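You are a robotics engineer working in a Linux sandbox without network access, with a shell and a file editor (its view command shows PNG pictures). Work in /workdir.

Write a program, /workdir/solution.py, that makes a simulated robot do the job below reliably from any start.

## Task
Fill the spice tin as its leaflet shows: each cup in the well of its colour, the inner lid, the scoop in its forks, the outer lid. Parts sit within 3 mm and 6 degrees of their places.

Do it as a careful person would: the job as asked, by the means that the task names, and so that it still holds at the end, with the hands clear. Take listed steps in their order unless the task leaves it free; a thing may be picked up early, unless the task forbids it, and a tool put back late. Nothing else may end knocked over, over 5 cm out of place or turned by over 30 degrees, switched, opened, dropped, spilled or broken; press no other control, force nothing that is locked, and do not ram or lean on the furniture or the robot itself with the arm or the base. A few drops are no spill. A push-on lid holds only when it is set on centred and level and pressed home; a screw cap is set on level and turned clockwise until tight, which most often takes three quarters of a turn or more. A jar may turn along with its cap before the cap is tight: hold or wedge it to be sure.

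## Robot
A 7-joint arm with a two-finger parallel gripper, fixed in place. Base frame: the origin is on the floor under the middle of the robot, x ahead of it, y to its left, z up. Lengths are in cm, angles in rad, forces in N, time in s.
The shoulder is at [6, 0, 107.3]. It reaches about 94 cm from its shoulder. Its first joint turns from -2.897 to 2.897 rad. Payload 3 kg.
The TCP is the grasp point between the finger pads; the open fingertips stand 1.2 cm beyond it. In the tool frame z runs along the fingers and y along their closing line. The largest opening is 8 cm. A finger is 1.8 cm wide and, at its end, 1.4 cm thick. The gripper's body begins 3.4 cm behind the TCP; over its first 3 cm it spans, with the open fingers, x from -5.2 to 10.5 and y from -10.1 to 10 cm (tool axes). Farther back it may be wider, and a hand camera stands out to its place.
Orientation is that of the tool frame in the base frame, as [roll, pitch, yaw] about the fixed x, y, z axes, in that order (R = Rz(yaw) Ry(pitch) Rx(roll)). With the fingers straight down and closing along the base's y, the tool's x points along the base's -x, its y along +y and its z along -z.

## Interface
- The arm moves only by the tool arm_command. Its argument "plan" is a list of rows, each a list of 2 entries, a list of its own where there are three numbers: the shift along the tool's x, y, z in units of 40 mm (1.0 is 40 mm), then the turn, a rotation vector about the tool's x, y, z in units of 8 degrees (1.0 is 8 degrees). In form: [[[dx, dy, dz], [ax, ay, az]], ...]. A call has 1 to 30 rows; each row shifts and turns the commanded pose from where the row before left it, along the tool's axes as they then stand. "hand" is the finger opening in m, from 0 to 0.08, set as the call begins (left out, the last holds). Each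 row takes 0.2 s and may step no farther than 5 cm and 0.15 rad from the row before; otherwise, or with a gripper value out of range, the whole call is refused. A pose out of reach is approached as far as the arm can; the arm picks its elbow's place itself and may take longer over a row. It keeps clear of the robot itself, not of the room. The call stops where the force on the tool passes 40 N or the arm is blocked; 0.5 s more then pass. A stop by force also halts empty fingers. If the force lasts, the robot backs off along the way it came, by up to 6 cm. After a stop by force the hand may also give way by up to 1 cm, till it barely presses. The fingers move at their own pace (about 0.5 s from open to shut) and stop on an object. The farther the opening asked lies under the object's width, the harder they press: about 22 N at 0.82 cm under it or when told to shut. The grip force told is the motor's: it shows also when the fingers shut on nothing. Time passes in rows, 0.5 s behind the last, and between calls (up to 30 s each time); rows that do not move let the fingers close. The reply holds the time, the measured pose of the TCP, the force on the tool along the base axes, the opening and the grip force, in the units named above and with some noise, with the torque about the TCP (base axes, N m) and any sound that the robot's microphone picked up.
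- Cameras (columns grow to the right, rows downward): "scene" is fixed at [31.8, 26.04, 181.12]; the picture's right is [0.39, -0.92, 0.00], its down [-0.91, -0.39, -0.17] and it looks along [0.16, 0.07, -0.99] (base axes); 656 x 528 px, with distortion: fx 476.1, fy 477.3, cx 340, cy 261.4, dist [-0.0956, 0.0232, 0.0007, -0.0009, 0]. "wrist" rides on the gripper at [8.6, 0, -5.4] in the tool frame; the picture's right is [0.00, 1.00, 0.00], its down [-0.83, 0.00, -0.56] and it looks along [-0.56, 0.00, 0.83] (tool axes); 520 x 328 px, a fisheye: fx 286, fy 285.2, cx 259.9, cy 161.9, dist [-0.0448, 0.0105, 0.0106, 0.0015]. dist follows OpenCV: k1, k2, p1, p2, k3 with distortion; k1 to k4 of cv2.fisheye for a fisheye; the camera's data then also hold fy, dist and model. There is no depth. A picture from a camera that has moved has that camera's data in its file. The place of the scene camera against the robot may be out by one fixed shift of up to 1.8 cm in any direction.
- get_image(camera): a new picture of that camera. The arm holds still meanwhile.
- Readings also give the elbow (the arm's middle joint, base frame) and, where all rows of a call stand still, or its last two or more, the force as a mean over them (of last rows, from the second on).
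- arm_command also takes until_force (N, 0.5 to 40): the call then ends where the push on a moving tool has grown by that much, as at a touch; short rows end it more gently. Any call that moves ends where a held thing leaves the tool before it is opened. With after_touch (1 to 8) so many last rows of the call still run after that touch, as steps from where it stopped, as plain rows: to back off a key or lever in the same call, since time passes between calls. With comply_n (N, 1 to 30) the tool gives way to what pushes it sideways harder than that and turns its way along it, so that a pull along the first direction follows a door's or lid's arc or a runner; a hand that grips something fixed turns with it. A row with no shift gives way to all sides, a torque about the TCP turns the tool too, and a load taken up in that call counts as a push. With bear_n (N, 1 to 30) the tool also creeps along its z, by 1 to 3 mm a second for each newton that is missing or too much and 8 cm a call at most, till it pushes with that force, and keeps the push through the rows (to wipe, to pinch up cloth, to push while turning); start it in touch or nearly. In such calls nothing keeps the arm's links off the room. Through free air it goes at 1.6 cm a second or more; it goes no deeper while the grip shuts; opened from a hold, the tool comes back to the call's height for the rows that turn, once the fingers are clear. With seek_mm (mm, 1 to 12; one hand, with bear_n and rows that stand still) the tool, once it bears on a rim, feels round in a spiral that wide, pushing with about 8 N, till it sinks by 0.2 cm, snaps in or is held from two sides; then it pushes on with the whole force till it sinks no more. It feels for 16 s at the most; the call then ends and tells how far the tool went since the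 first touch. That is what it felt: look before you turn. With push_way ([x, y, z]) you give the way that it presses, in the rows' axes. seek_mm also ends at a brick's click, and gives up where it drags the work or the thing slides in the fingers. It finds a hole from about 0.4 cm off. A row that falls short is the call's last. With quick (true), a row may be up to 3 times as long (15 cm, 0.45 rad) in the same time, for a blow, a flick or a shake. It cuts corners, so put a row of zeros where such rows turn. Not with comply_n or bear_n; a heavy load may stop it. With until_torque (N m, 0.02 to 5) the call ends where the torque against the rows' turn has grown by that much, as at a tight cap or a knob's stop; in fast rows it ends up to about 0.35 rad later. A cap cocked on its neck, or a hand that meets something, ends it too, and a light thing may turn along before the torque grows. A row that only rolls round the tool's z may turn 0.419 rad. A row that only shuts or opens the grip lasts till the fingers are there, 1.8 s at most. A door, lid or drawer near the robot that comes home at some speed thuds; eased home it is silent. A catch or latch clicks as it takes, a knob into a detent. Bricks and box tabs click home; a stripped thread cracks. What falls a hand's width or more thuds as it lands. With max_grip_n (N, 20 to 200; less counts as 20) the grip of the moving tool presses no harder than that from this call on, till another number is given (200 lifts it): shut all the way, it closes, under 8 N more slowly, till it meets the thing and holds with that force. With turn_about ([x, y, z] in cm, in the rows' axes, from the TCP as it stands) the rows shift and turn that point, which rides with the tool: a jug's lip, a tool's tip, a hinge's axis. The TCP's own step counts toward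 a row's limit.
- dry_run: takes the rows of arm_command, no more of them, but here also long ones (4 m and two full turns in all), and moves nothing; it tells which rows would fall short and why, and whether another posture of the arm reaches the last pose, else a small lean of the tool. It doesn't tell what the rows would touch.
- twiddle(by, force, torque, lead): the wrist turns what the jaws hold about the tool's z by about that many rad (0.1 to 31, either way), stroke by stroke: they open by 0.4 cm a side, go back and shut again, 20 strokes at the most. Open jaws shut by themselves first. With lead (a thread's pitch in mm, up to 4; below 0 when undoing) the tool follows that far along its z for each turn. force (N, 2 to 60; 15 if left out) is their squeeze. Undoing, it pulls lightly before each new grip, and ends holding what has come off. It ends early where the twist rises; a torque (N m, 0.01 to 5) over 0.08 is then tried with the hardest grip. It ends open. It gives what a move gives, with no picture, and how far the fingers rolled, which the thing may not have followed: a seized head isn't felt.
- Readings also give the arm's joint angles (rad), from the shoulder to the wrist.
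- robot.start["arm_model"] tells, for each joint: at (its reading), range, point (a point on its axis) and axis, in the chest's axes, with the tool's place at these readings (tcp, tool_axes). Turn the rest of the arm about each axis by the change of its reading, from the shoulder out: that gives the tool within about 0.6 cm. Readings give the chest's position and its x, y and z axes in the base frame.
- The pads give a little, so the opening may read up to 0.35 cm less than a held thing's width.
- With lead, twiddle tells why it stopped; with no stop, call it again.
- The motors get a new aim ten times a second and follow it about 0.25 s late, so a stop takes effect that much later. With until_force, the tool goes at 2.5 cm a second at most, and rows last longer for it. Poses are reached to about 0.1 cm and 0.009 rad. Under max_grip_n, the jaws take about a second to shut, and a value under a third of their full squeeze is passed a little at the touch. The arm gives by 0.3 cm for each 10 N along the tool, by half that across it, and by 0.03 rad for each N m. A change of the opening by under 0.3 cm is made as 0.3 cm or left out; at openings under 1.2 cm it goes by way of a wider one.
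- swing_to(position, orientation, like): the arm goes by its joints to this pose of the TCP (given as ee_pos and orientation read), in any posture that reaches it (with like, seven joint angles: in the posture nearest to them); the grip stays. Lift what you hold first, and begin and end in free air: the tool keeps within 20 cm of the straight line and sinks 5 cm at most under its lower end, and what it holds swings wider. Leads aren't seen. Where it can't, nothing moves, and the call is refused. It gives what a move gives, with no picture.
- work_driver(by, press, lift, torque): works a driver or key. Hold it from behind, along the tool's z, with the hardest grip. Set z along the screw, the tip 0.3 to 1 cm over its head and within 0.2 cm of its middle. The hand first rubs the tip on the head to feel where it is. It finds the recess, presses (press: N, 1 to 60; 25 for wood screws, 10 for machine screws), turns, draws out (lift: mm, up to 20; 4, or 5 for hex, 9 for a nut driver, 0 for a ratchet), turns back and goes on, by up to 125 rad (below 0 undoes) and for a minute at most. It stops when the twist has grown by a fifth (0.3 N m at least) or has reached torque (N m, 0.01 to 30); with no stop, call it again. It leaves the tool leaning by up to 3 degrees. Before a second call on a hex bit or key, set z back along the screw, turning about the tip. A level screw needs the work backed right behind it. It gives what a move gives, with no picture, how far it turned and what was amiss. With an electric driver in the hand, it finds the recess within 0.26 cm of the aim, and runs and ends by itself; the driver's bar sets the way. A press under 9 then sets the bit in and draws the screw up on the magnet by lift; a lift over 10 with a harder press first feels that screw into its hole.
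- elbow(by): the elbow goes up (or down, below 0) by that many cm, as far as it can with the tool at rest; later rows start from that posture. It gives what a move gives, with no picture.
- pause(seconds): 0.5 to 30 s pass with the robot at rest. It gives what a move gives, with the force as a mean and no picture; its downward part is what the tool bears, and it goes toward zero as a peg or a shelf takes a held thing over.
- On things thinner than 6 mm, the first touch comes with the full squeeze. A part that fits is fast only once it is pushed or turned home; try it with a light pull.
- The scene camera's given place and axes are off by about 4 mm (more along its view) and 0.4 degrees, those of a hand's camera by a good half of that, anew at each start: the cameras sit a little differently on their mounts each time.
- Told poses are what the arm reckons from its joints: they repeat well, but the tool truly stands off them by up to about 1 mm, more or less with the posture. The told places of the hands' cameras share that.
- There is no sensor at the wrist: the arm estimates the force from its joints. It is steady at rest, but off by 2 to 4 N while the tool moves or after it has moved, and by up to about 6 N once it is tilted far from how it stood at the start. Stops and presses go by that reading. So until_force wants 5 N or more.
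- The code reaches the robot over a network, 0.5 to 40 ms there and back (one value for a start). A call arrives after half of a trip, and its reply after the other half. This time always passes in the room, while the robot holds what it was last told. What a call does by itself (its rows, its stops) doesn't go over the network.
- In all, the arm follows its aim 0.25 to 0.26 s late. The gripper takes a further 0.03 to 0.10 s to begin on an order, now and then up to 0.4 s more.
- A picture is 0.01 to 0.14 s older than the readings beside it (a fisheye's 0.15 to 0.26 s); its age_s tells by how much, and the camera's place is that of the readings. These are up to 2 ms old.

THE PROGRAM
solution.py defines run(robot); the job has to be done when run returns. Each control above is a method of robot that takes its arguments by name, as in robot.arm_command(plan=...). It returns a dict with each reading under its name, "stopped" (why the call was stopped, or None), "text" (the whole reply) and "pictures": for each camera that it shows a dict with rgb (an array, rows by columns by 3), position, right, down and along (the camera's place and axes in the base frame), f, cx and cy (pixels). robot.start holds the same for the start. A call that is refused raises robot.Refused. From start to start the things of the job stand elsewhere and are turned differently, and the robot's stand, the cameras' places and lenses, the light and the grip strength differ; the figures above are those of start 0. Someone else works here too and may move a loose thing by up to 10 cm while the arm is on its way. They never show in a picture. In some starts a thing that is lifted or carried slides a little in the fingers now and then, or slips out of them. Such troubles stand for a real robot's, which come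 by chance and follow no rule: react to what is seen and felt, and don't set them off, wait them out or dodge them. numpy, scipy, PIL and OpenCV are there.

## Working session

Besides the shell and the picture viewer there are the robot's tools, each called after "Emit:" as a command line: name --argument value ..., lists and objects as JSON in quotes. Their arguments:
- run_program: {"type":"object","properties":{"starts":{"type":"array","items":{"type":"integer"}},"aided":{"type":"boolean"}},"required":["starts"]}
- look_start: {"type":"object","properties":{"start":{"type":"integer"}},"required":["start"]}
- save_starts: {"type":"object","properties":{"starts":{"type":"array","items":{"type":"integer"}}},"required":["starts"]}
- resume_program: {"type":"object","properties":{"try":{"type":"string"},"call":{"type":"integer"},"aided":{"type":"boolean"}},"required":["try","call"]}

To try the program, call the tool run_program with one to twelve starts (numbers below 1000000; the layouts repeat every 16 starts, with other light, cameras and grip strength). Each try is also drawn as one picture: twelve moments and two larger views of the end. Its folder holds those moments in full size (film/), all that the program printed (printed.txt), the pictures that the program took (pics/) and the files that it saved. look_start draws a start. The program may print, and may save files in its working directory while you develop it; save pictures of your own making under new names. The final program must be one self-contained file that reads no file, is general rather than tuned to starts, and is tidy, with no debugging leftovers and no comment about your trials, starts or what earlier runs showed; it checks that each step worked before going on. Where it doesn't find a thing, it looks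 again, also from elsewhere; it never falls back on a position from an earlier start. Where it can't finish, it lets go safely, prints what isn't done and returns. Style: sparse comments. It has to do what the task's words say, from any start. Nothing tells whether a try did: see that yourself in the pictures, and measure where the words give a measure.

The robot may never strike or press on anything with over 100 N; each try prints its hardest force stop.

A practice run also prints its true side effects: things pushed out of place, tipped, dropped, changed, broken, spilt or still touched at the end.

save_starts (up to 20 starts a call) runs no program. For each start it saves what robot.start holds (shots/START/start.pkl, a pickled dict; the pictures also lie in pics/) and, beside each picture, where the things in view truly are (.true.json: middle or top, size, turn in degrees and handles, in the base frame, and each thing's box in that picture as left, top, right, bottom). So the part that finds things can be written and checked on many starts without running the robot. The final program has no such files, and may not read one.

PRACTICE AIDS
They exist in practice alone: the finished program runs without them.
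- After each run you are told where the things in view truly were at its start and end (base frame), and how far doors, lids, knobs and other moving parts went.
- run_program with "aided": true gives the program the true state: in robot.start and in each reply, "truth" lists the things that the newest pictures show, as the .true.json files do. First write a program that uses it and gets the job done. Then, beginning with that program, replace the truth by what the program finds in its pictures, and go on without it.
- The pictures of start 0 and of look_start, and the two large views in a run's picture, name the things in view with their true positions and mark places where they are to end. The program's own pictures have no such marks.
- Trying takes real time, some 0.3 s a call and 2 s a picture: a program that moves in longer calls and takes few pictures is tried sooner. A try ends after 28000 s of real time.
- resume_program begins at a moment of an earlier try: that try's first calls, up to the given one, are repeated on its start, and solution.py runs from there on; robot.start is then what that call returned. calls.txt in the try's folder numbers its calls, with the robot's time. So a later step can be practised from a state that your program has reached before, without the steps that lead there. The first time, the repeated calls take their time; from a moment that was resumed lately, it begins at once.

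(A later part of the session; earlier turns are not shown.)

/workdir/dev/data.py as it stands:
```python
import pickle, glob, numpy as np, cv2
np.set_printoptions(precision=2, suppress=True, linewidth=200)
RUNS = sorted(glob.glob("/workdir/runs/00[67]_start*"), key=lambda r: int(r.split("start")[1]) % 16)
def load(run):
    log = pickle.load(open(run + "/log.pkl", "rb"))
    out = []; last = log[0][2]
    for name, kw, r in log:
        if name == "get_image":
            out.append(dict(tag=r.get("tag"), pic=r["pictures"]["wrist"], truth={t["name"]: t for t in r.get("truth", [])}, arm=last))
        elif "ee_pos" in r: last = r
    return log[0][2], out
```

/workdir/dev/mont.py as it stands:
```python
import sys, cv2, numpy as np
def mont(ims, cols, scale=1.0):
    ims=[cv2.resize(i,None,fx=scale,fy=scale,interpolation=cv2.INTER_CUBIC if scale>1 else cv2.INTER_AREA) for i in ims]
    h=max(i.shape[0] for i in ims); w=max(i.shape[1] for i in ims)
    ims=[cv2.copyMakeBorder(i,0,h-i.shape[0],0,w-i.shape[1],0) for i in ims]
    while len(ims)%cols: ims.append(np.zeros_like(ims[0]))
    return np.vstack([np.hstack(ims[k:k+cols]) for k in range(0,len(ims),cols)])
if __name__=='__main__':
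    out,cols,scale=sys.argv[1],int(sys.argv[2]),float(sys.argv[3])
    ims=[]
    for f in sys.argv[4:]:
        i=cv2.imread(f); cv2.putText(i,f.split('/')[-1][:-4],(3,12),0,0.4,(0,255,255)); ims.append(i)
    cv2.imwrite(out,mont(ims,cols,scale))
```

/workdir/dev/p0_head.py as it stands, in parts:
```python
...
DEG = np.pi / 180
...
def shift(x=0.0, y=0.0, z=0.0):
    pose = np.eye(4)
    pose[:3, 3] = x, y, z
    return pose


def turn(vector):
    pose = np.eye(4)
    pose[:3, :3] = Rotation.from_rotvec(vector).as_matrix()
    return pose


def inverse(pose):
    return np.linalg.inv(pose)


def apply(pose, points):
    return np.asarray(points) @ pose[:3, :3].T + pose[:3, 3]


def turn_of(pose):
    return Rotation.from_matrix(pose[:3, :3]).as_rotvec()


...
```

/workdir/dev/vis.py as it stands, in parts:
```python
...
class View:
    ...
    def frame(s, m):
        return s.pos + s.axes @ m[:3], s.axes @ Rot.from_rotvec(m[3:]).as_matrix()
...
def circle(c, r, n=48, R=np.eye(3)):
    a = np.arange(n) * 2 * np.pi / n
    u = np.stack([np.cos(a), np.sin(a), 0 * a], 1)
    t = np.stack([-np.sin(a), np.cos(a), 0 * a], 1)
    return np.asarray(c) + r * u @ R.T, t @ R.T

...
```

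View /tmp/a.png

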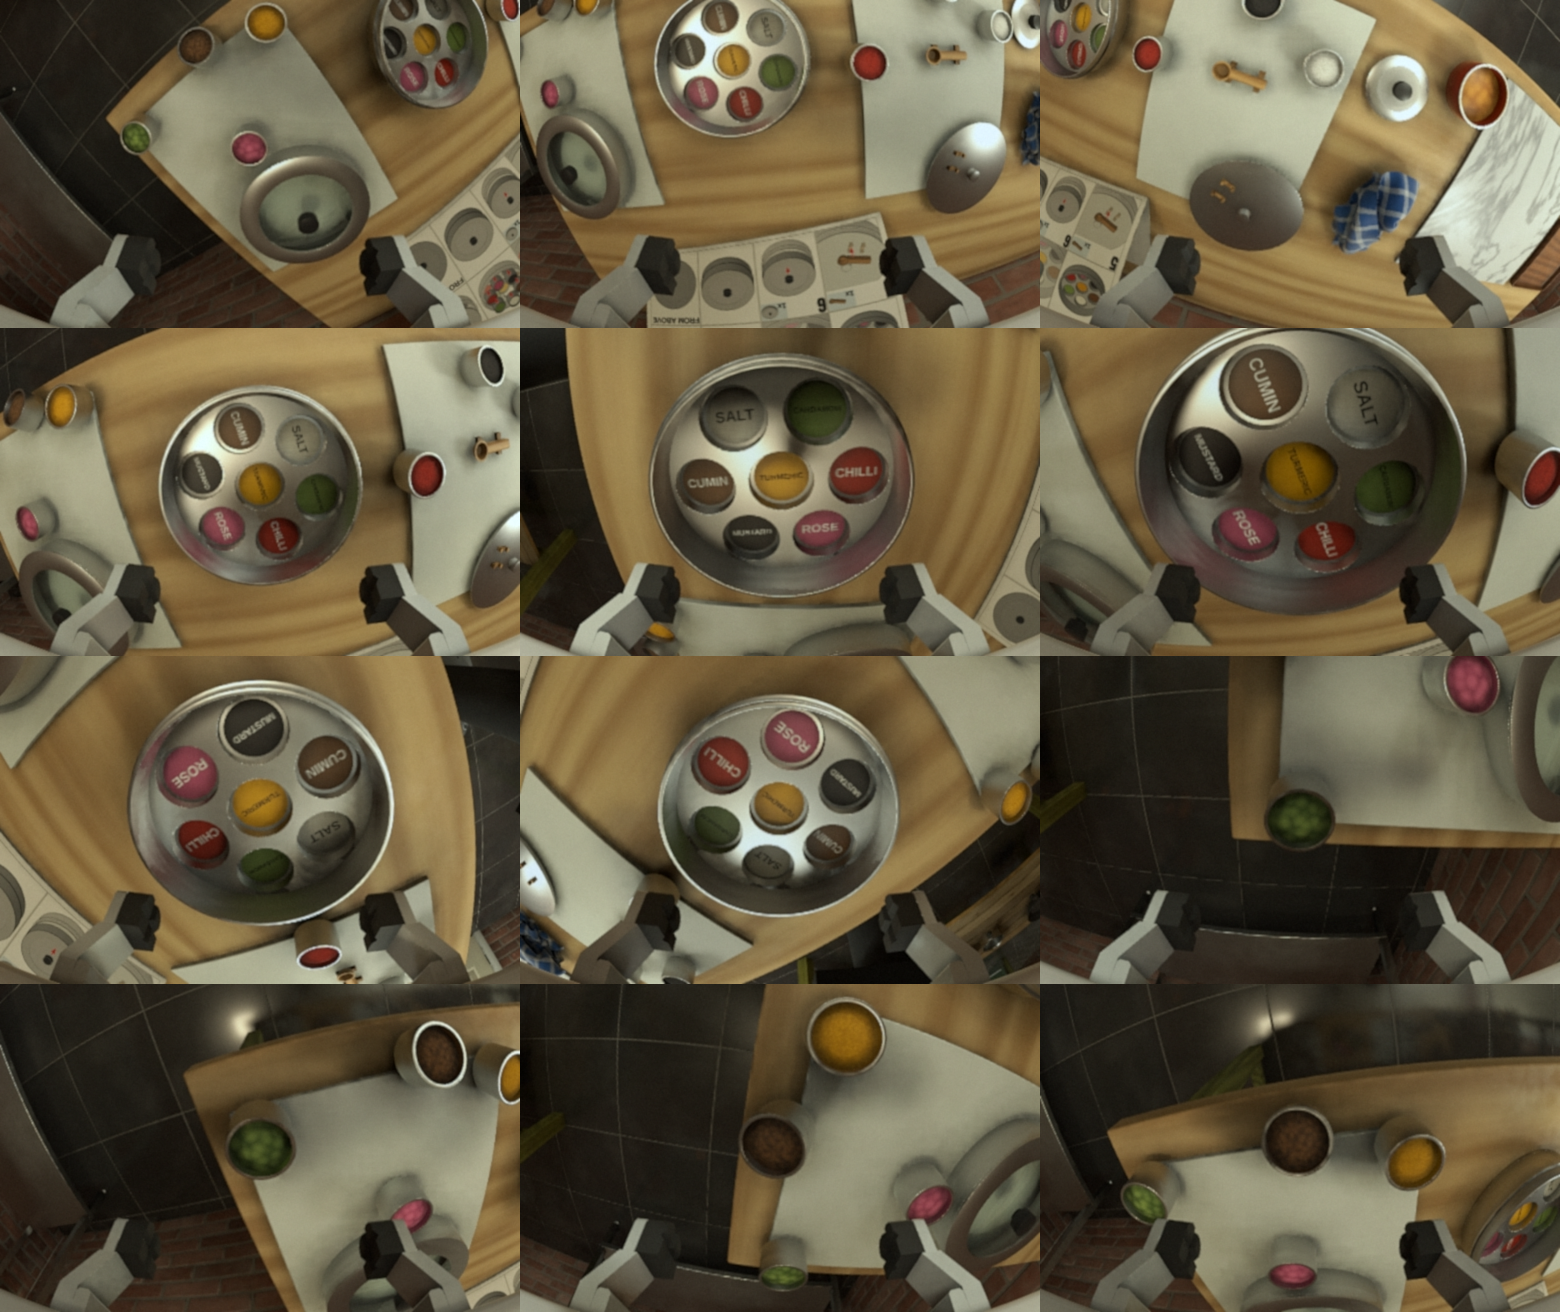

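View /tmp/b.png

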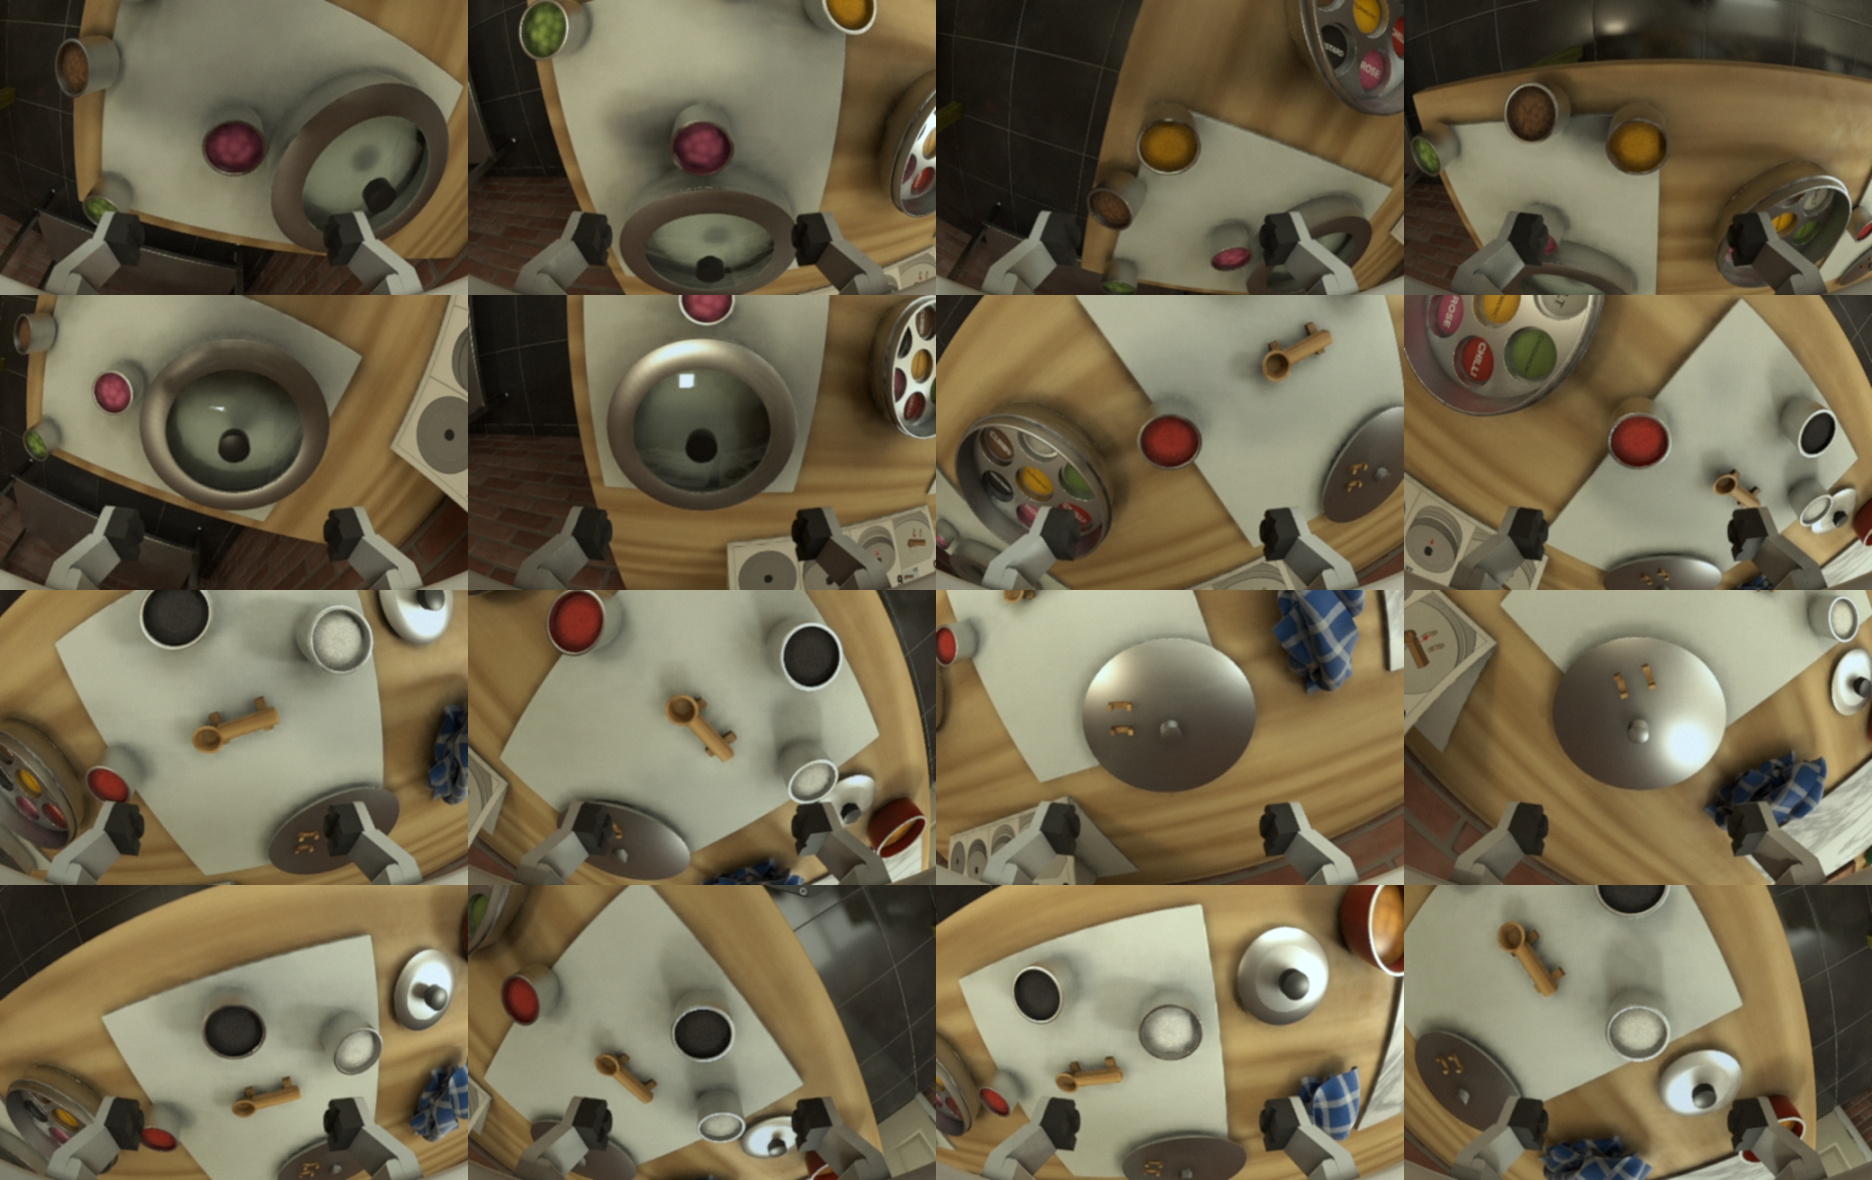

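```bash
cd /workdir/dev && cat > s2.py <<'E'
from data import *
for r in RUNS:
    st, sh = load(r)
    am = st["arm_model"]
    j = am["joints"] if "joints" in am else am
    if r == RUNS[0]: print(st.keys()); print(am)
    print(r[-7:], st.get("chest position"), st["ee_pos"], [k for k in st if "chest" in k])
E
python s2.py; cat m3.py | head -50
```

```text
dict_keys(['stopped', 'text', 'time_s', 'ee_pos', 'orientation', 'ft_force', 'ft_torque', 'finger_gap', 'finger_force', 'joint angles', 'elbow', 'chest position', 'chest axes', 'truth', 'pictures', 'arm_model'])
{'at': [0.7025, -0.0274, 0.03019, 2.29895, 0.00052, 0.87005, 0.73234], 'range': [[-2.86234, 2.86234], [-1.72788, 1.72788], [-2.86234, 2.86234], [0.10472, 3.03687], [-2.86234, 2.86234], [-0.57596, 3.12414], [-3.64774, 2.07694]], 'point': [[6.0, 0.0, 0.0], [6.0, 0.0, 0.0], [5.34, -0.56, 31.59], [11.47, 4.96, 31.81], [37.25, 28.13, 13.36], [37.25, 28.13, 13.36], [43.8, 34.01, 2.66]], 'axis': [[0.0, 0.0, 1.0], [-0.6462, 0.7632, 0.0], [-0.0209, -0.0177, 0.9996], [-0.6689, 0.7434, -0.0008], [0.5685, 0.5108, -0.6448], [-0.6686, 0.7436, -0.0004], [0.0003, -0.0003, -1.0]], 'slides': [False, False, False, False, False, False, False], 'tcp': [43.8, 34.01, -7.34], 'tool_axes': [[-1.0, 0.0001, -0.0003], [0.0001, 1.0, -0.0003], [0.0003, -0.0003, -1.0]]}
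start16 [-0.01, -0.01, 107.3] [43.81, 34.01, 99.97] ['chest position', 'chest axes']
start17 [-0.0, 0.0, 107.3] [31.8, 46.07, 108.86] ['chest position', 'chest axes']
start18 [-0.0, -0.0, 107.29] [40.57, 26.6, 103.46] ['chest position', 'chest axes']
start19 [-0.01, -0.01, 107.3] [17.37, 52.74, 98.46] ['chest position', 'chest axes']
_start4 [-0.02, -0.01, 107.3] [24.11, 44.44, 106.29] ['chest position', 'chest axes']
start21 [-0.01, 0.02, 107.3] [15.63, 44.75, 104.88] ['chest position', 'chest axes']
_start6 [0.01, -0.01, 107.3] [-2.81, 48.71, 102.8] ['chest position', 'chest axes']
start23 [0.02, -0.0, 107.31] [-1.86, 41.0, 104.79] ['chest position', 'chest axes']
start24 [0.01, 0.0, 107.32] [41.58, 25.0, 101.67] ['chest position', 'chest axes']
start25 [-0.0, 0.0, 107.28] [52.33, 0.45, 106.28] ['chest position', 'chest axes']
start10 [-0.0, -0.01, 107.29] [27.09, 46.73, 98.57] ['chest position', 'chest axes']
start27 [0.0, 0.01, 107.3] [44.25, 31.61, 98.44] ['chest position', 'chest axes']
start28 [-0.0, 0.01, 107.29] [42.23, 17.94, 103.17] ['chest position', 'chest axes']
start29 [0.01, -0.01, 107.33] [41.54, 25.05, 107.79] ['chest position', 'chest axes']
start30 [0.01, -0.01, 107.3] [44.28, 32.37, 107.62] ['chest position', 'chest axes']
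start15 [-0.0, -0.01, 107.29] [45.81, 22.59, 106.43] ['chest position', 'chest axes']
from vis import *
from mont import mont
V = load("004_start14"); m = np.load("/tmp/x14.npy")[:6]
def Rz(a): return Rot.from_euler('z', a).as_matrix()
def lid(x, v):
    P, T = circle(x[6:9], x[9], 96)
    return P, T, np.ones(96, bool)
x, e = fit(V[11:22], lid, [*m, 36.75, 64.2, 75.6, 8.75], [1e-4]*6+[1]*4, verbose=True); xl = x
def ol(x, v):
    P, T = circle(x[6:9], x[9], 96); P2, T2 = circle([*x[6:8], x[10]], x[11], 96)
    return np.vstack([P,P2]), np.vstack([T,T2]), np.ones(192, bool)
x, e = fit(V[29:], ol, [*m, 76.5, 28, 78.7, 9.2, 78.8, 6.3], [1e-4]*6+[1]*6, verbose=True, reaches=(8,8,5,3,2,2,1.5)); xo=x
def ortho(v, o, ex, ey, w, h, s=0.01, grid=0.5, gain=1.2):
    a, b = np.meshgrid(np.arange(-w, w, s), np.arange(h, -h, -s))
    P = np.array(o) + a[..., None] * ex + b[..., None] * ey
    im = np.clip(v.sample(v.project(P, m))[..., ::-1] * gain, 0, 255).astype(np.uint8).copy()
    for g in np.arange(-10, 10, grid):
        c = (0, 0, 255) if abs(g) < 1e-6 else (255, 255, 0) if abs(g-round(g))<1e-6 else (160,160,0)
        if abs(g) < w: im[::6, int(round((g + w) / s))] = c
        if abs(g) < h: im[int(round((h - g) / s)), ::6] = c
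    return im
if __name__=="__main__":
    R = Rz(np.radians(-44)); ex, ey, ez = R.T
    c = xl[6:9]
    ims = [ortho(V[i], c + R @ [-1.5, -4.4, z], ex, ey, 3, 2.2) for i in (13, 18) for z in (0, 0.4, 0.9)]
    ims += [ortho(V[i], c + R @ [xx, -4.4, 0], ey, ez, 3, 2.2) for i,xx in ((17,-0.2),(17,-2.8),(21,-0.2))]
    cv2.imwrite("/tmp/a.png", mont(ims, 3))
    s = np.array([28.95, 55.85, 75.9])
    ims = [ortho(V[i], s + [0,0,z], ex, ey, 4.2, 2.0) for i,z in ((28,0),(28,0.55),(23,0),(23,0.55))]
    ims += [ortho(V[i], s, ex, ez, 4.2, 2.0) for i in (24,14)]
    cv2.imwrite("/tmp/b.png", mont(ims, 2))
    ims=[]
    for i,cc in ((14,c),(17,c),(21,c),(31,xo[6:9]),(30,xo[6:9]),(7,xo[6:9])):
        d = cc - V[i].pos; d[2]=0; d/=np.linalg.norm(d)
        ims.append(ortho(V[i], cc, np.array([d[1],-d[0],0]), ez, 2.5, 3.2, gain=2))
    cv2.imwrite("/tmp/c.png", mont(ims, 3))
```

```bash
cd /workdir/dev && cat > p1_shapes.py <<'E'


# ---------------------------------------------------------------- shapes

COUNTER, BOARD = 74.0, 74.8
SPICES = ("turmeric", "chilli", "cardamom", "salt", "cumin", "mustard seed", "rose petal")
CUP_RADIUS, CUP_HEIGHT = 2.3, 3.6
TIN_HEIGHT, WELL_RING, WELL_FLOOR = 4.8, 5.83, 0.4
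WELLS = dict(zip(SPICES, [shift(z=WELL_FLOOR)] + [turn(i * 60 * DEG * Z) @ shift(WELL_RING, 0, WELL_FLOOR)
                                                  for i in range(6)]))

# A drum is an upright cylinder on its pose; a hollow one is a bare wall.
Drum = namedtuple("Drum", "pose radius height hollow", defaults=[False])
# An edge is a row of point, direction and bulge: the outline of a rounded part lies that far beside the point.
Shape = namedtuple("Shape", "edges drums")


def ring(radius, z, x=0.0, y=0.0, bulge=0.0):
    angles = np.linspace(0, 2 * np.pi, int(14 + 9 * radius), endpoint=False)
    cos, sin, one = np.cos(angles), np.sin(angles), np.ones_like(angles)
    return np.column_stack([x + radius * cos, y + radius * sin, z * one, -sin, cos, 0 * one, bulge * one])


def line(start, end, count, bulge=0.0):
    way = np.subtract(end, start)
    return np.array([[*(start + way * (i + 0.5) / count), *way / np.linalg.norm(way), bulge] for i in range(count)])


def rod(start, end, count, radius):
    return np.vstack([line(start, end, count, radius), line(start, end, count, -radius)])


def placed(pose, drums):
    return [drum._replace(pose=pose @ drum.pose) for drum in drums]


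def hidden(points, eye, drums):
    covered = np.zeros(points.shape[:-1], bool)
    for drum in drums:
        inward = inverse(drum.pose)
        start = apply(inward, points)
        way = apply(inward, eye) - start + 1e-9
        square = way[..., 0] ** 2 + way[..., 1] ** 2
        nearest = -(start[..., 0] * way[..., 0] + start[..., 1] * way[..., 1]) / square
        chord = nearest ** 2 - (start[..., 0] ** 2 + start[..., 1] ** 2 - drum.radius ** 2) / square
        enters, leaves = (nearest + side * np.sqrt(np.abs(chord)) for side in (-1, 1))
        foot, top = -start[..., 2] / way[..., 2], (drum.height - start[..., 2]) / way[..., 2]
        low, high = np.maximum(np.minimum(foot, top), 0), np.minimum(np.maximum(foot, top), 1)
        if drum.hollow:
            covered |= (chord > 0) & ((low < enters) & (enters < high) | (low < leaves) & (leaves < high))
        else:
            covered |= (chord > 0) & (np.maximum(low, enters) < np.minimum(high, leaves))
    return covered


def finger_drums(gap):
    return [Drum(shift(0, side * (gap / 2 + out), z), radius, height) for side in (-1, 1)
            for out, z, radius, height in [(0.7, -1.0, 1.2, 2.3), (1.6, -3.4, 1.8, 2.6), (3.2, -4.4, 2.0, 2.4)]]


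CUP = Shape(np.vstack([ring(2.3, 3.6), ring(2.1, 3.6), ring(2.1, 3.0), ring(2.3, 0.0),
                       rod([0, 0, 0.3], [0, 0, 3.3], 6, 2.3)]),
            [Drum(shift(z=0.02), 2.25, 2.9), Drum(shift(), 2.2, 3.55, True)])

TIN = Shape(np.vstack([ring(8.8, 4.8), ring(8.55, 4.8)]
                      + [ring(radius, z, *well[:2, 3]) for well in WELLS.values()
                         for radius, z in [(2.1, 0.4), (2.39, 1.38)]]),
            [Drum(shift(), 8.67, 4.75, True)] + [Drum(well, 2.45, 0.95, True) for well in WELLS.values()])
E
cat > p2_view.py <<'E'


# ---------------------------------------------------------------- camera

Fit = namedtuple("Fit", "pose score")


class View:
    """One picture of the hand camera. mount is the camera's error of place and turn, shared by all views."""

    def __init__(self, picture, mount, blockers=()):
        self.image = cv2.GaussianBlur(np.asarray(picture["rgb"], np.float32), (0, 0), 0.7)
        axes = np.column_stack([picture["right"], picture["down"], picture["along"]])
        self.told = shift(*picture["position"]) @ turn(Rotation.from_matrix(axes).as_rotvec())
        self.focal = np.array([picture["f"], picture["fy"]])
        self.middle = np.array([picture["cx"], picture["cy"]])
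        self.lens = [*picture["dist"][::-1], 1.0]
        self.mount = mount
        self.blockers = list(blockers)

    @property
    def pose(self):
        return self.told @ shift(*self.mount[:3]) @ turn(self.mount[3:])

    def project(self, points):
        local = apply(inverse(self.pose), points)
        off = np.hypot(local[..., 0], local[..., 1]) + 1e-9
        angle = np.arctan2(off, local[..., 2])
        scale = angle * np.polyval(self.lens, angle ** 2) / off
        return local[..., :2] * scale[..., None] * self.focal + self.middle

    def colours(self, pixels):
        pixels = pixels.astype(np.float32)
        return cv2.remap(self.image, pixels[..., 0], pixels[..., 1], cv2.INTER_LINEAR, borderMode=cv2.BORDER_REPLICATE)

    def sees(self, points, drums=()):
        pixels = self.project(points)
        seen = ((pixels > 3) & (pixels < np.array(self.image.shape[1::-1]) - 4)).all(-1)
        return seen & ~hidden(points, self.pose[:3, 3], [*self.blockers, *drums])

    def outline(self, shape, pose):
        """The visible edge points of a shape, with their directions."""
        points, ways = apply(pose, shape.edges[:, :3]), shape.edges[:, 3:6] @ pose[:3, :3].T
        points = points + shape.edges[:, 6:] * unit(np.cross(ways, self.pose[:3, 3] - points))
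        seen = self.sees(points, placed(pose, shape.drums))
        return points[seen], ways[seen]

    def match(self, points, ways, reach):
        """Seeks an edge across each point: its offset in pixels, its clearness, and the pixels per cm of shift."""
        moved = self.project(points[:, None] + 0.01 * np.vstack([[0, 0, 0], np.eye(3)]))
        pixels, rates = moved[:, 0], (moved[:, 1:] - moved[:, :1]) / 0.01
        along = unit(np.einsum("ni,nij->nj", ways, rates))
        across = along[:, ::-1] * [-1, 1]
        steps = np.arange(-reach - 1, reach + 1.01, 0.25)
        line = pixels[:, None] + across[:, None] * steps[:, None]
        before, behind = self.colours(line - along[:, None]), self.colours(line + along[:, None])
        profile = (before + behind) / 2
        slope = np.linalg.norm(profile[:, 4:] - profile[:, :-4], axis=2)
        askew = np.linalg.norm(behind - before, axis=2)[:, 3:-3] / 2
        left, middle, right = slope[:, :-2], slope[:, 1:-1], slope[:, 2:]
        clear = (middle >= left) * (middle > right) * middle ** 2 / (middle ** 2 + 4 * askew ** 2 + 9)
        offsets = steps[3:-3] + 0.125 * np.clip((right - left) / (2 * middle - left - right + 1e-6), -1, 1)
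        best = np.arange(len(points)), (clear * np.sqrt(middle) * np.exp(-0.5 * (offsets / reach) ** 2)).argmax(1)
        return offsets[best], clear[best], np.einsum("nij,nj->ni", rates, across)


def fit(shape, guess, views, spread, reaches=(6, 4, 3, 2, 1.5), calibrate=False):
    """Fits the pose to the pictures' edges; spread tells how far it may be off the guess, in its own axes."""
    mount, change = views[0].mount, np.zeros(6)
    stiffness = 1 / np.array([*spread, *[0.3] * 3, *[0.008] * 3]) ** 2
    free = 12 if calibrate else 6
    pose, score = guess, 0.0
    for reach in reaches:
        found = []
        for view in views:
            points, ways = view.outline(shape, pose)
            if len(points):
                offsets, clear, rates = view.match(points, ways, reach)
                slopes = [sign * part @ frame[:3, :3] for sign, frame in [(1, pose), (-1, view.pose)]
                          for part in (rates, np.cross(points - frame[:3, 3], rates))]
                found.append(np.column_stack([offsets, clear, *slopes]))
        if sum(map(len, found)) < 15:
            return Fit(guess, 0.0)
        found = np.vstack(found)
        offsets, clear, slopes = found[:, 0], found[:, 1], found[:, 2:2 + free]
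        step = np.zeros(free)
        for _ in range(8):
            weights = clear / (1 + ((offsets - slopes @ step) / (0.3 * reach)) ** 2)
            step = np.linalg.solve(slopes.T * weights @ slopes + np.diag(stiffness[:free]),
                                   slopes.T @ (weights * offsets) - (stiffness * [*change, *mount])[:free])
        change += step[:6]
        pose = pose @ shift(*step[:3]) @ turn(step[3:6])
        if calibrate:
            mount += step[6:]
        score = np.mean(clear * np.exp(-0.5 * ((offsets - slopes @ step) / 0.7) ** 2))
    return Fit(pose, score)
E
rm p1_view.py
python - <<'E'
s=open('/workdir/dev/p0_head.py').read()
s=s.replace('''def inverse(pose):''','''def unit(vectors):
    return vectors / (np.linalg.norm(vectors, axis=-1, keepdims=True) + 1e-12)


def inverse(pose):''')
open('/workdir/dev/p0_head.py','w').write(s)
E
cat > lib.py <<'E'
import glob as _g, os as _os
for _f in sorted(_g.glob("/workdir/dev/p[0-9]_*.py")):
    exec(compile(open(_f).read(), _f, "exec"))
from data import *
from mont import mont
def tool_of(r): return shift(*r["ee_pos"]) @ turn(Rotation.from_euler("xyz", r["orientation"]).as_rotvec())
def mkview(s, mount):
    v = View(s["pic"], mount, placed(tool_of(s["arm"]), finger_drums(s["arm"]["finger_gap"]))); v.rgb = s["pic"]["rgb"]; return v
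def draw(v, shape, pose, scale=3, crop=True, gain=1.0, pad=20):
    im = cv2.resize(np.clip(v.rgb[..., ::-1] * float(gain), 0, 255).astype(np.uint8), None, fx=scale, fy=scale, interpolation=cv2.INTER_CUBIC)
    P, _ = v.outline(shape, pose)
    if not len(P): return im[:10,:10]
    uv = (v.project(P) + 0.5) * scale - 0.5
    for u in uv: cv2.circle(im, tuple(np.round(u * 16).astype(int)), 16, (0, 255, 255), -1, cv2.LINE_AA, 4)
    if crop:
        lo = np.maximum(uv.min(0) - pad, 0).astype(int); hi = (uv.max(0) + pad).astype(int)
        im = im[lo[1]:hi[1], lo[0]:hi[0]]
    return im
def tinpose(t): return shift(*t["centre"][:2], t["foot_top_z"][0]) @ turn(t["yaw"] * DEG * Z)
E
cat > t1.py <<'E'
from lib import *
import time
M = {}
for r in RUNS:
    st, sh = load(r)
    mount = np.zeros(6)
    S = [s for s in sh if s["tag"] == "round spice tin"]
    tt = S[-1]["truth"]["round spice tin"]
    S = [s for s in S if np.allclose(s["truth"]["round spice tin"]["centre"], tt["centre"], atol=0.2)]
    V = [mkview(s, mount) for s in S]
    t0 = time.time()
    g = tinpose(tt)
    f = fit(TIN, g, V, [1,1,0.05,0.002,0.002,0.1], (10,8,6,4,3,2,1.5,1.5), True)
    d = inverse(g) @ f.pose
    per = [fit(TIN, f.pose, [v], [1,1,1,0.02,0.02,0.1], (2,1.5)) for v in V]
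    print(r[-7:], len(V), d[:3,3], turn_of(d)/DEG, "m", mount[:3], mount[3:]/DEG, round(f.score,2), round(time.time()-t0,2), "per", np.abs([p.pose[:3,3]-f.pose[:3,3] for p in per]).max(0), np.array([p.score for p in per]))
    M[r] = mount.copy()
    if r == RUNS[0]: cv2.imwrite("/tmp/a.png", mont([draw(v, TIN, f.pose) for v in V[1:]], 2))
pickle.dump(M, open("/tmp/mounts.pkl", "wb"))
E
python t1.py
```

```text
start16 5 [ 0.04 -0.02 -0.02] [ 0.16 -0.13 -0.26] m [0.17 0.03 0.03] [-0.15 -0.27  0.32] 0.65 0.2 per [0.04 0.02 0.08] [0.61 0.73 0.61 0.68 0.73]
start17 5 [ 0.01 -0.   -0.05] [ 0.12  0.16 -0.36] m [ 0.03  0.14 -0.29] [-0.1   0.11  0.14] 0.63 0.19 per [0.03 0.02 0.07] [0.62 0.68 0.63 0.66 0.65]
start18 3 [ 0.04  0.01 -0.01] [-0.03 -0.04 -0.22] m [-0.    0.23 -0.35] [-0.27 -0.01  0.17] 0.69 0.1 per [0.05 0.02 0.1 ] [0.62 0.7  0.76]
start19 5 [ 0.06  0.03 -0.04] [-0.04  0.06  0.18] m [ 0.11 -0.07 -0.11] [-0.31 -0.06  0.18] 0.62 0.18 per [0.04 0.02 0.09] [0.59 0.67 0.62 0.68 0.63]
_start4 3 [ 0.05 -0.02 -0.  ] [ 0.09  0.06 -0.24] m [-0.04 -0.07 -0.61] [-0.15  0.23 -0.04] 0.64 0.1 per [0.04 0.01 0.08] [0.64 0.66 0.69]
start21 5 [ 0.08 -0.03 -0.02] [ 0.19 -0.04 -0.91] m [-0.01  0.26  0.01] [-0.24 -0.17  0.17] 0.68 0.18 per [0.03 0.03 0.07] [0.62 0.75 0.65 0.73 0.76]
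_start6 5 [ 0.02  0.08 -0.04] [ 0.09 -0.1   0.15] m [ 0.24  0.09 -0.45] [-0.28 -0.05  0.07] 0.71 0.18 per [0.03 0.02 0.08] [0.66 0.75 0.7  0.73 0.77]
start23 5 [-0.06 -0.03 -0.  ] [0.05 0.09 0.14] m [ 0.16 -0.02  0.2 ] [-0.09  0.24 -0.41] 0.72 0.18 per [0.01 0.01 0.04] [0.69 0.73 0.71 0.77 0.75]
start24 5 [-0.04 -0.03 -0.  ] [-0.01 -0.04  0.23] m [-0.12  0.07 -0.29] [-0.29  0.01 -0.1 ] 0.67 0.2 per [0.05 0.01 0.09] [0.64 0.7  0.66 0.72 0.73]
start25 5 [-0.04 -0.02 -0.02] [-0.09  0.11  0.31] m [ 0.24 -0.05 -0.16] [-0.18 -0.02 -0.16] 0.7 0.19 per [0.02 0.03 0.09] [0.67 0.74 0.69 0.74 0.75]
start10 5 [ 0.01 -0.03  0.01] [ 0.02  0.08 -0.18] m [-0.04  0.05 -0.27] [-0.27  0.21  0.17] 0.7 0.19 per [0.02 0.02 0.05] [0.66 0.71 0.7  0.75 0.74]
start27 5 [-0.05  0.03  0.01] [0.09 0.11 0.03] m [ 0.06 -0.06 -0.51] [-0.2   0.02  0.09] 0.67 0.18 per [0.03 0.01 0.1 ] [0.64 0.69 0.68 0.74 0.7 ]
start28 5 [ 0.04 -0.04 -0.02] [-0.07  0.03 -0.31] m [ 0.1  -0.13  0.16] [-0.51 -0.13 -0.3 ] 0.7 0.18 per [0.02 0.04 0.08] [0.67 0.73 0.7  0.75 0.74]
start29 5 [ 0.03  0.06 -0.01] [-0.08 -0.11 -0.8 ] m [ 0.36  0.38 -0.08] [ 0.04 -0.01  0.25] 0.63 0.19 per [0.05 0.02 0.1 ] [0.6  0.74 0.64 0.63 0.66]
start30 5 [-0.02  0.02 -0.06] [-0.1   0.12 -0.02] m [0.03 0.06 0.04] [-0.24  0.18  0.33] 0.7 0.18 per [0.04 0.03 0.11] [0.67 0.75 0.72 0.74 0.76]
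start15 5 [-0.09  0.04 -0.06] [ 0.06 -0.01  0.49] m [-0.22  0.1  -0.36] [-0.16  0.27 -0.35] 0.68 0.18 per [0.01 0.01 0.04] [0.63 0.69 0.66 0.74 0.71]
```

View /tmp/a.png

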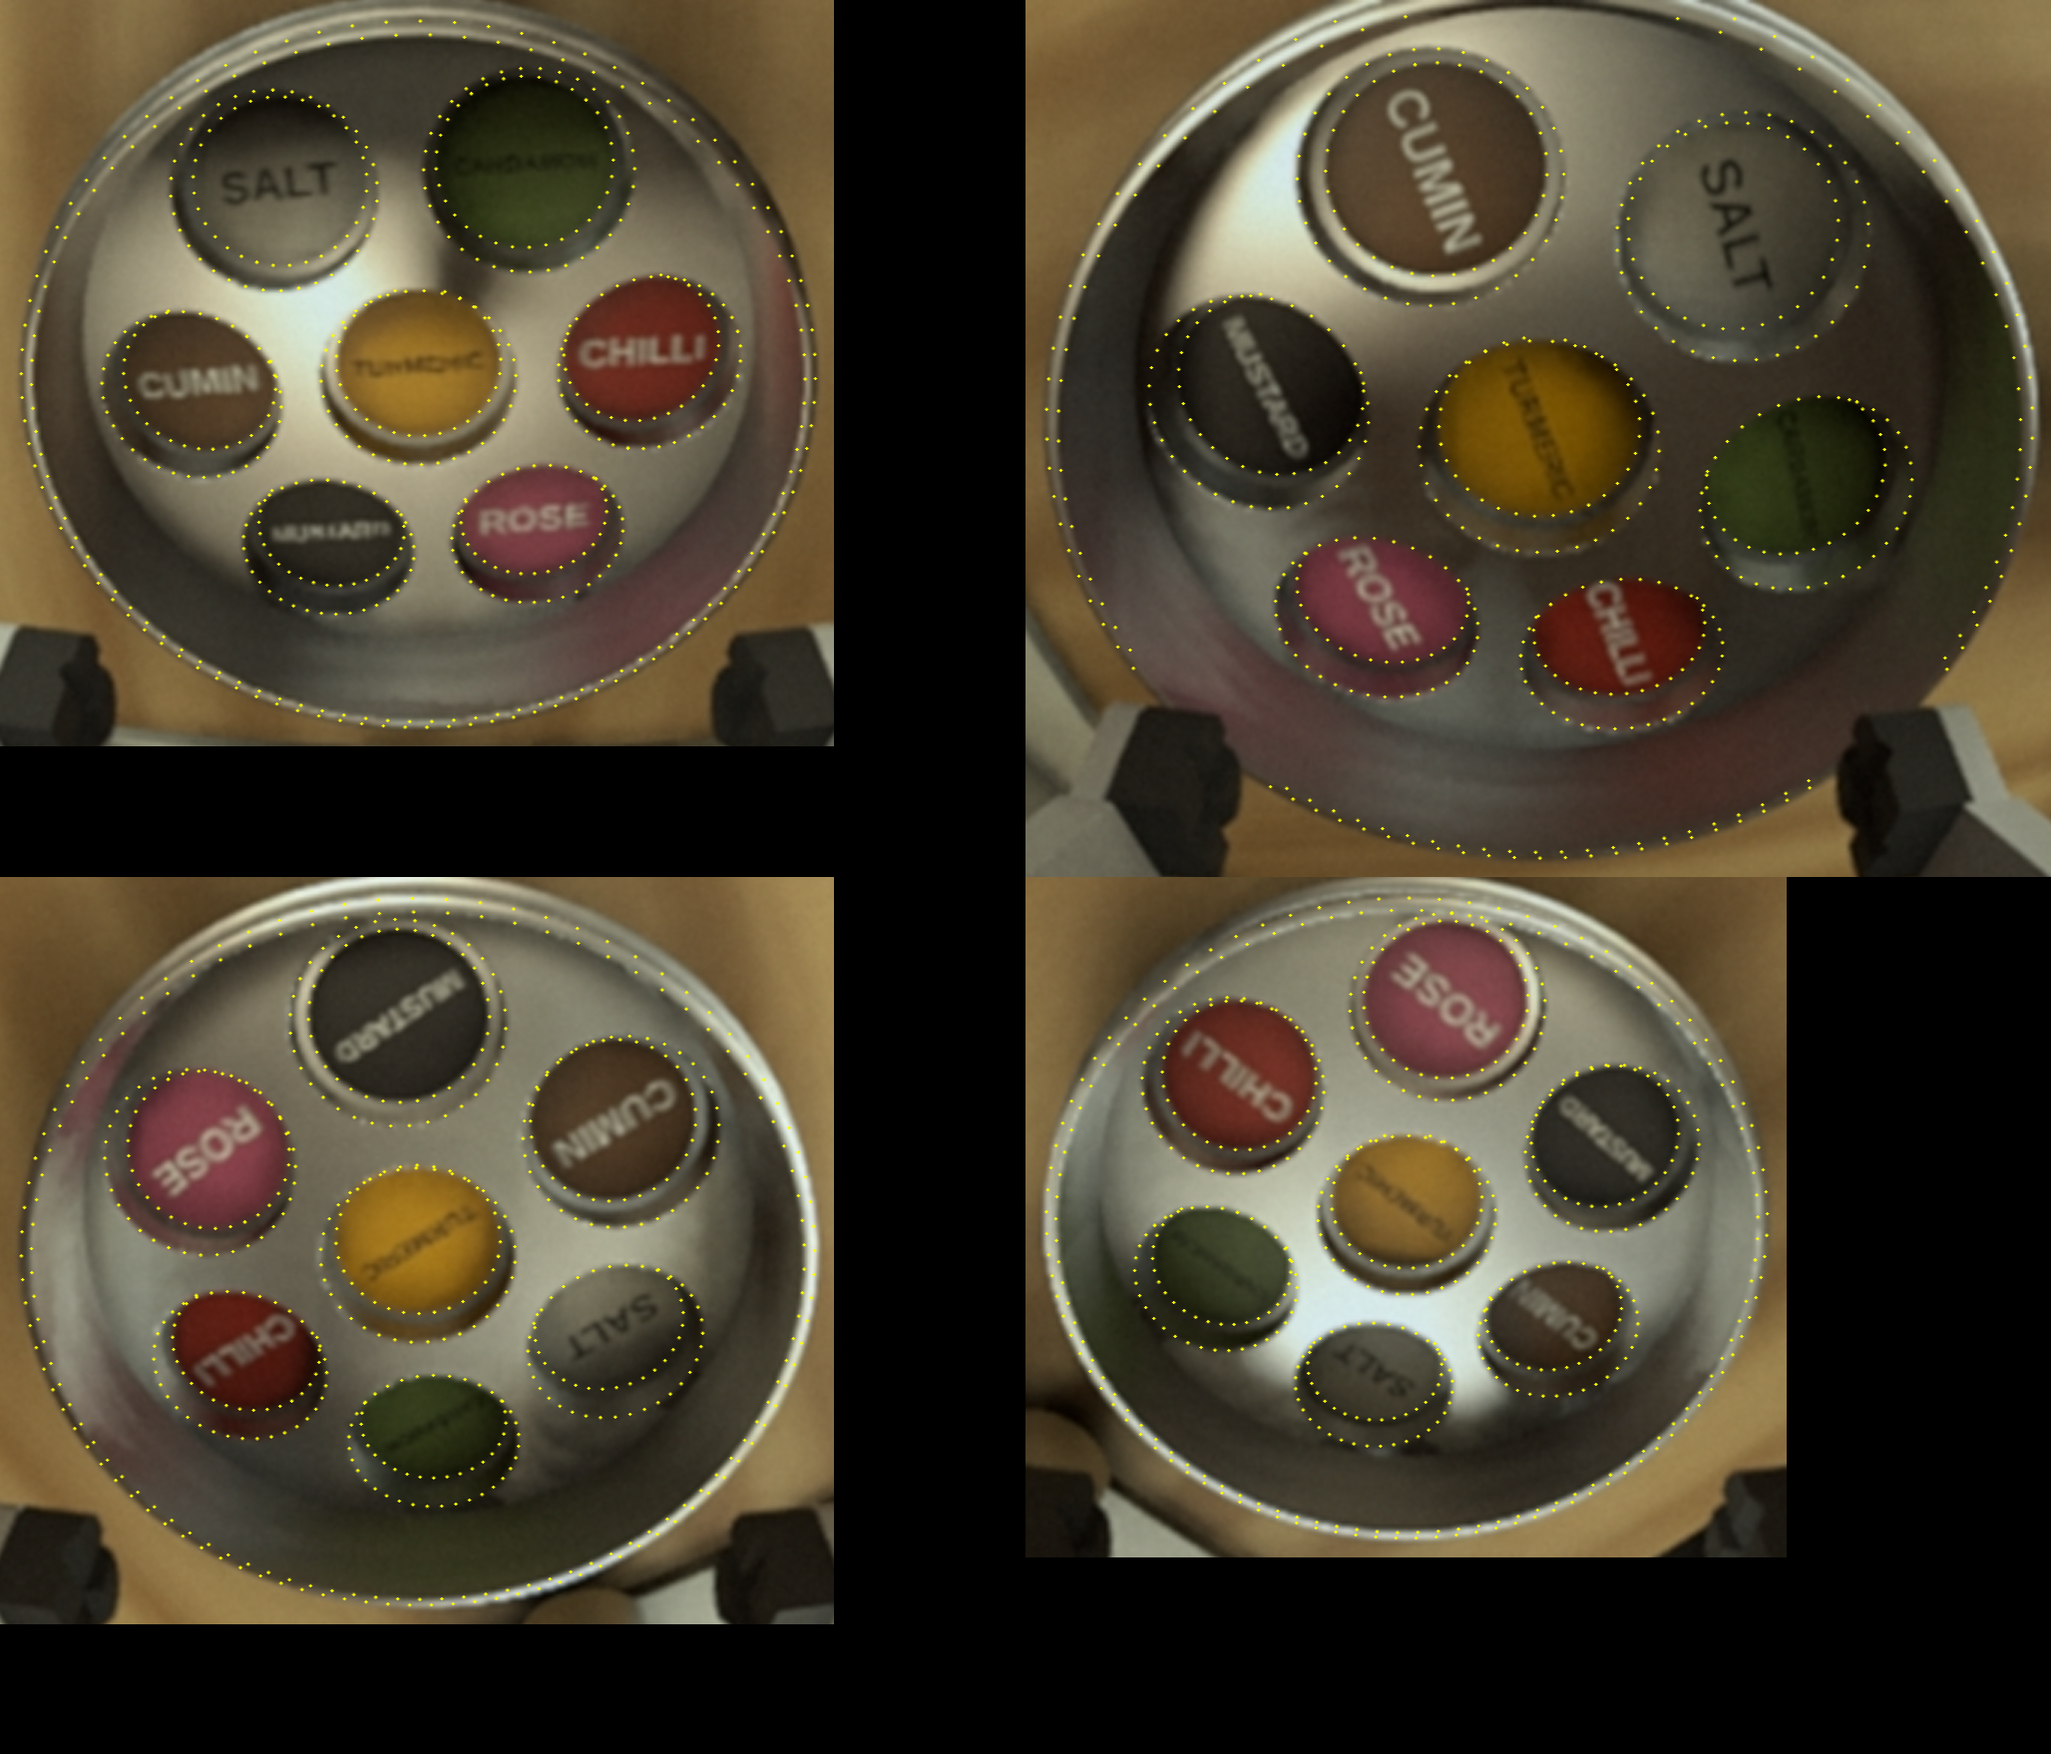

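```bash
cd /workdir/dev && cat > bundle.py <<'E'
from lib import *
def raw(view, shape, pose):
    points, ways = apply(pose, shape.edges[:, :3]), shape.edges[:, 3:6] @ pose[:3, :3].T
    points = points + shape.edges[:, 6:] * unit(np.cross(ways, view.pose[:3, 3] - points))
    return points, ways
def bundle(make, th, groups, rounds=5, sig=0.3, calibrate=False, reach=2.0):
    """groups: list of [guess, views, spread]"""
    th = np.array(th, float); th0 = th.copy(); n = len(th)
    for it in range(rounds):
        shape = make(th); dsh = [make(th + 1e-4 * e) for e in np.eye(n)]
        H = np.eye(n) / sig ** 2; b = -(th - th0) / sig ** 2; sc = []
        for g in groups:
            guess, views, spread = g[:3]
            f = fit(shape, guess, views, spread, (6, 4, 3, 2, 1.5, 1.5) if it < 9 else (2, 1.5), calibrate); sc.append(f.score)
            g[3:] = [f]
            rows = []
            for v in views:
                P, W = raw(v, shape, f.pose); ok = v.sees(P, placed(f.pose, shape.drums))
                if not ok.any(): continue
                off, clear, rates = v.match(P[ok], W[ok], reach)
                Jt = np.column_stack([(((raw(v, s, f.pose)[0] - P)[ok] / 1e-4) * rates).sum(1) for s in dsh])
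                sl = [sign * part @ frame[:3, :3] for sign, frame in [(1, f.pose), (-1, v.pose)] for part in (rates, np.cross(P[ok] - frame[:3, 3], rates))]
                rows.append(np.column_stack([off, clear, Jt, *sl]))
            R = np.vstack(rows); free = 12 if calibrate else 6
            off, w, J = R[:, 0], R[:, 1] / (1 + (R[:, 0] / 0.5) ** 2), R[:, 2:2 + n + free]
            st = (1 / np.array([*spread, *[0.3] * 3, *[0.008] * 3]) ** 2)[:free]
            d = inverse(guess) @ f.pose
            cur = np.array([*d[:3, 3], *turn_of(d), *views[0].mount])[:free]
            A = J.T * w @ J; B = J.T @ (w * off)
            A[n:, n:] += np.diag(st); B[n:] -= st * cur
            K = A[:n, n:] @ np.linalg.inv(A[n:, n:])
            H += A[:n, :n] - K @ A[n:, :n]; b += B[:n] - K @ B[n:]
        th = th + np.linalg.solve(H, b)
        print(it, np.round(th, 3).tolist(), round(np.mean(sc), 3), flush=True)
    return th
def ring_n(radius, z, x=0.0, y=0.0, bulge=0.0, n=36):
    angles = np.linspace(0, 2 * np.pi, n, endpoint=False)
    cos, sin, one = np.cos(angles), np.sin(angles), np.ones_like(angles)
    return np.column_stack([x + radius * cos, y + radius * sin, z * one, -sin, cos, 0 * one, bulge * one])
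E
cat > t2.py <<'E'
from bundle import *
def make(t):
    ro, zo, ri, zi, rr, rl, zl, rw, zw = t
    C = [(0, 0)] + [(rr * np.cos(i * 60 * DEG), rr * np.sin(i * 60 * DEG)) for i in range(6)]
    return Shape(np.vstack([ring_n(ro, zo, n=90), ring_n(ri, zi, n=90)] + [ring_n(r, z, *c) for c in C for r, z in [(rl, zl), (rw, zw)]]), TIN.drums)
G = []
for r in RUNS:
    st, sh = load(r); mount = np.zeros(6)
    S = [s for s in sh if s["tag"] == "round spice tin"]
    tt = S[-1]["truth"]["round spice tin"]
    S = [s for s in S if np.allclose(s["truth"]["round spice tin"]["centre"], tt["centre"], atol=0.2)]
    if len(S) < 5: continue
    V = [mkview(s, mount) for s in S]
    fit(TIN, tinpose(tt), V, [1,1,0.05,0.002,0.002,0.1], (10,8,6,4,3), True)
    G.append([tinpose(tt), V, [1,1,0.01,0.002,0.002,0.1]])
bundle(make, [8.8, 4.8, 8.55, 4.8, 5.83, 2.1, 0.4, 2.39, 1.38], G, 12, calibrate=True)
M = np.array([g[1][0].mount for g in G]); M[:, 3:] /= DEG
print(M.mean(0), M.std(0))
E
python t2.py
```

```text
0 [8.775, 4.788, 8.515, 4.778, 5.809, 2.086, 0.397, 2.377, 1.373] 0.678
1 [8.764, 4.782, 8.493, 4.767, 5.795, 2.078, 0.399, 2.369, 1.37] 0.689
2 [8.762, 4.78, 8.482, 4.763, 5.788, 2.075, 0.402, 2.366, 1.369] 0.695
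3 [8.763, 4.778, 8.477, 4.761, 5.785, 2.074, 0.403, 2.364, 1.369] 0.698
4 [8.765, 4.779, 8.476, 4.761, 5.784, 2.073, 0.405, 2.364, 1.37] 0.699
5 [8.767, 4.779, 8.475, 4.762, 5.784, 2.073, 0.407, 2.363, 1.371] 0.699
6 [8.769, 4.779, 8.475, 4.762, 5.784, 2.073, 0.407, 2.363, 1.371] 0.699
7 [8.769, 4.778, 8.475, 4.762, 5.784, 2.073, 0.407, 2.363, 1.37] 0.7
8 [8.77, 4.779, 8.475, 4.763, 5.784, 2.073, 0.408, 2.363, 1.372] 0.7
9 [8.771, 4.778, 8.475, 4.763, 5.784, 2.073, 0.408, 2.363, 1.371] 0.699
10 [8.771, 4.778, 8.475, 4.762, 5.784, 2.073, 0.408, 2.363, 1.371] 0.699
11 [8.772, 4.778, 8.475, 4.763, 5.784, 2.073, 0.408, 2.363, 1.371] 0.699
[ 0.08  0.05  0.   -0.24  0.03 -0.01] [0.15 0.13 0.21 0.12 0.15 0.25]
```

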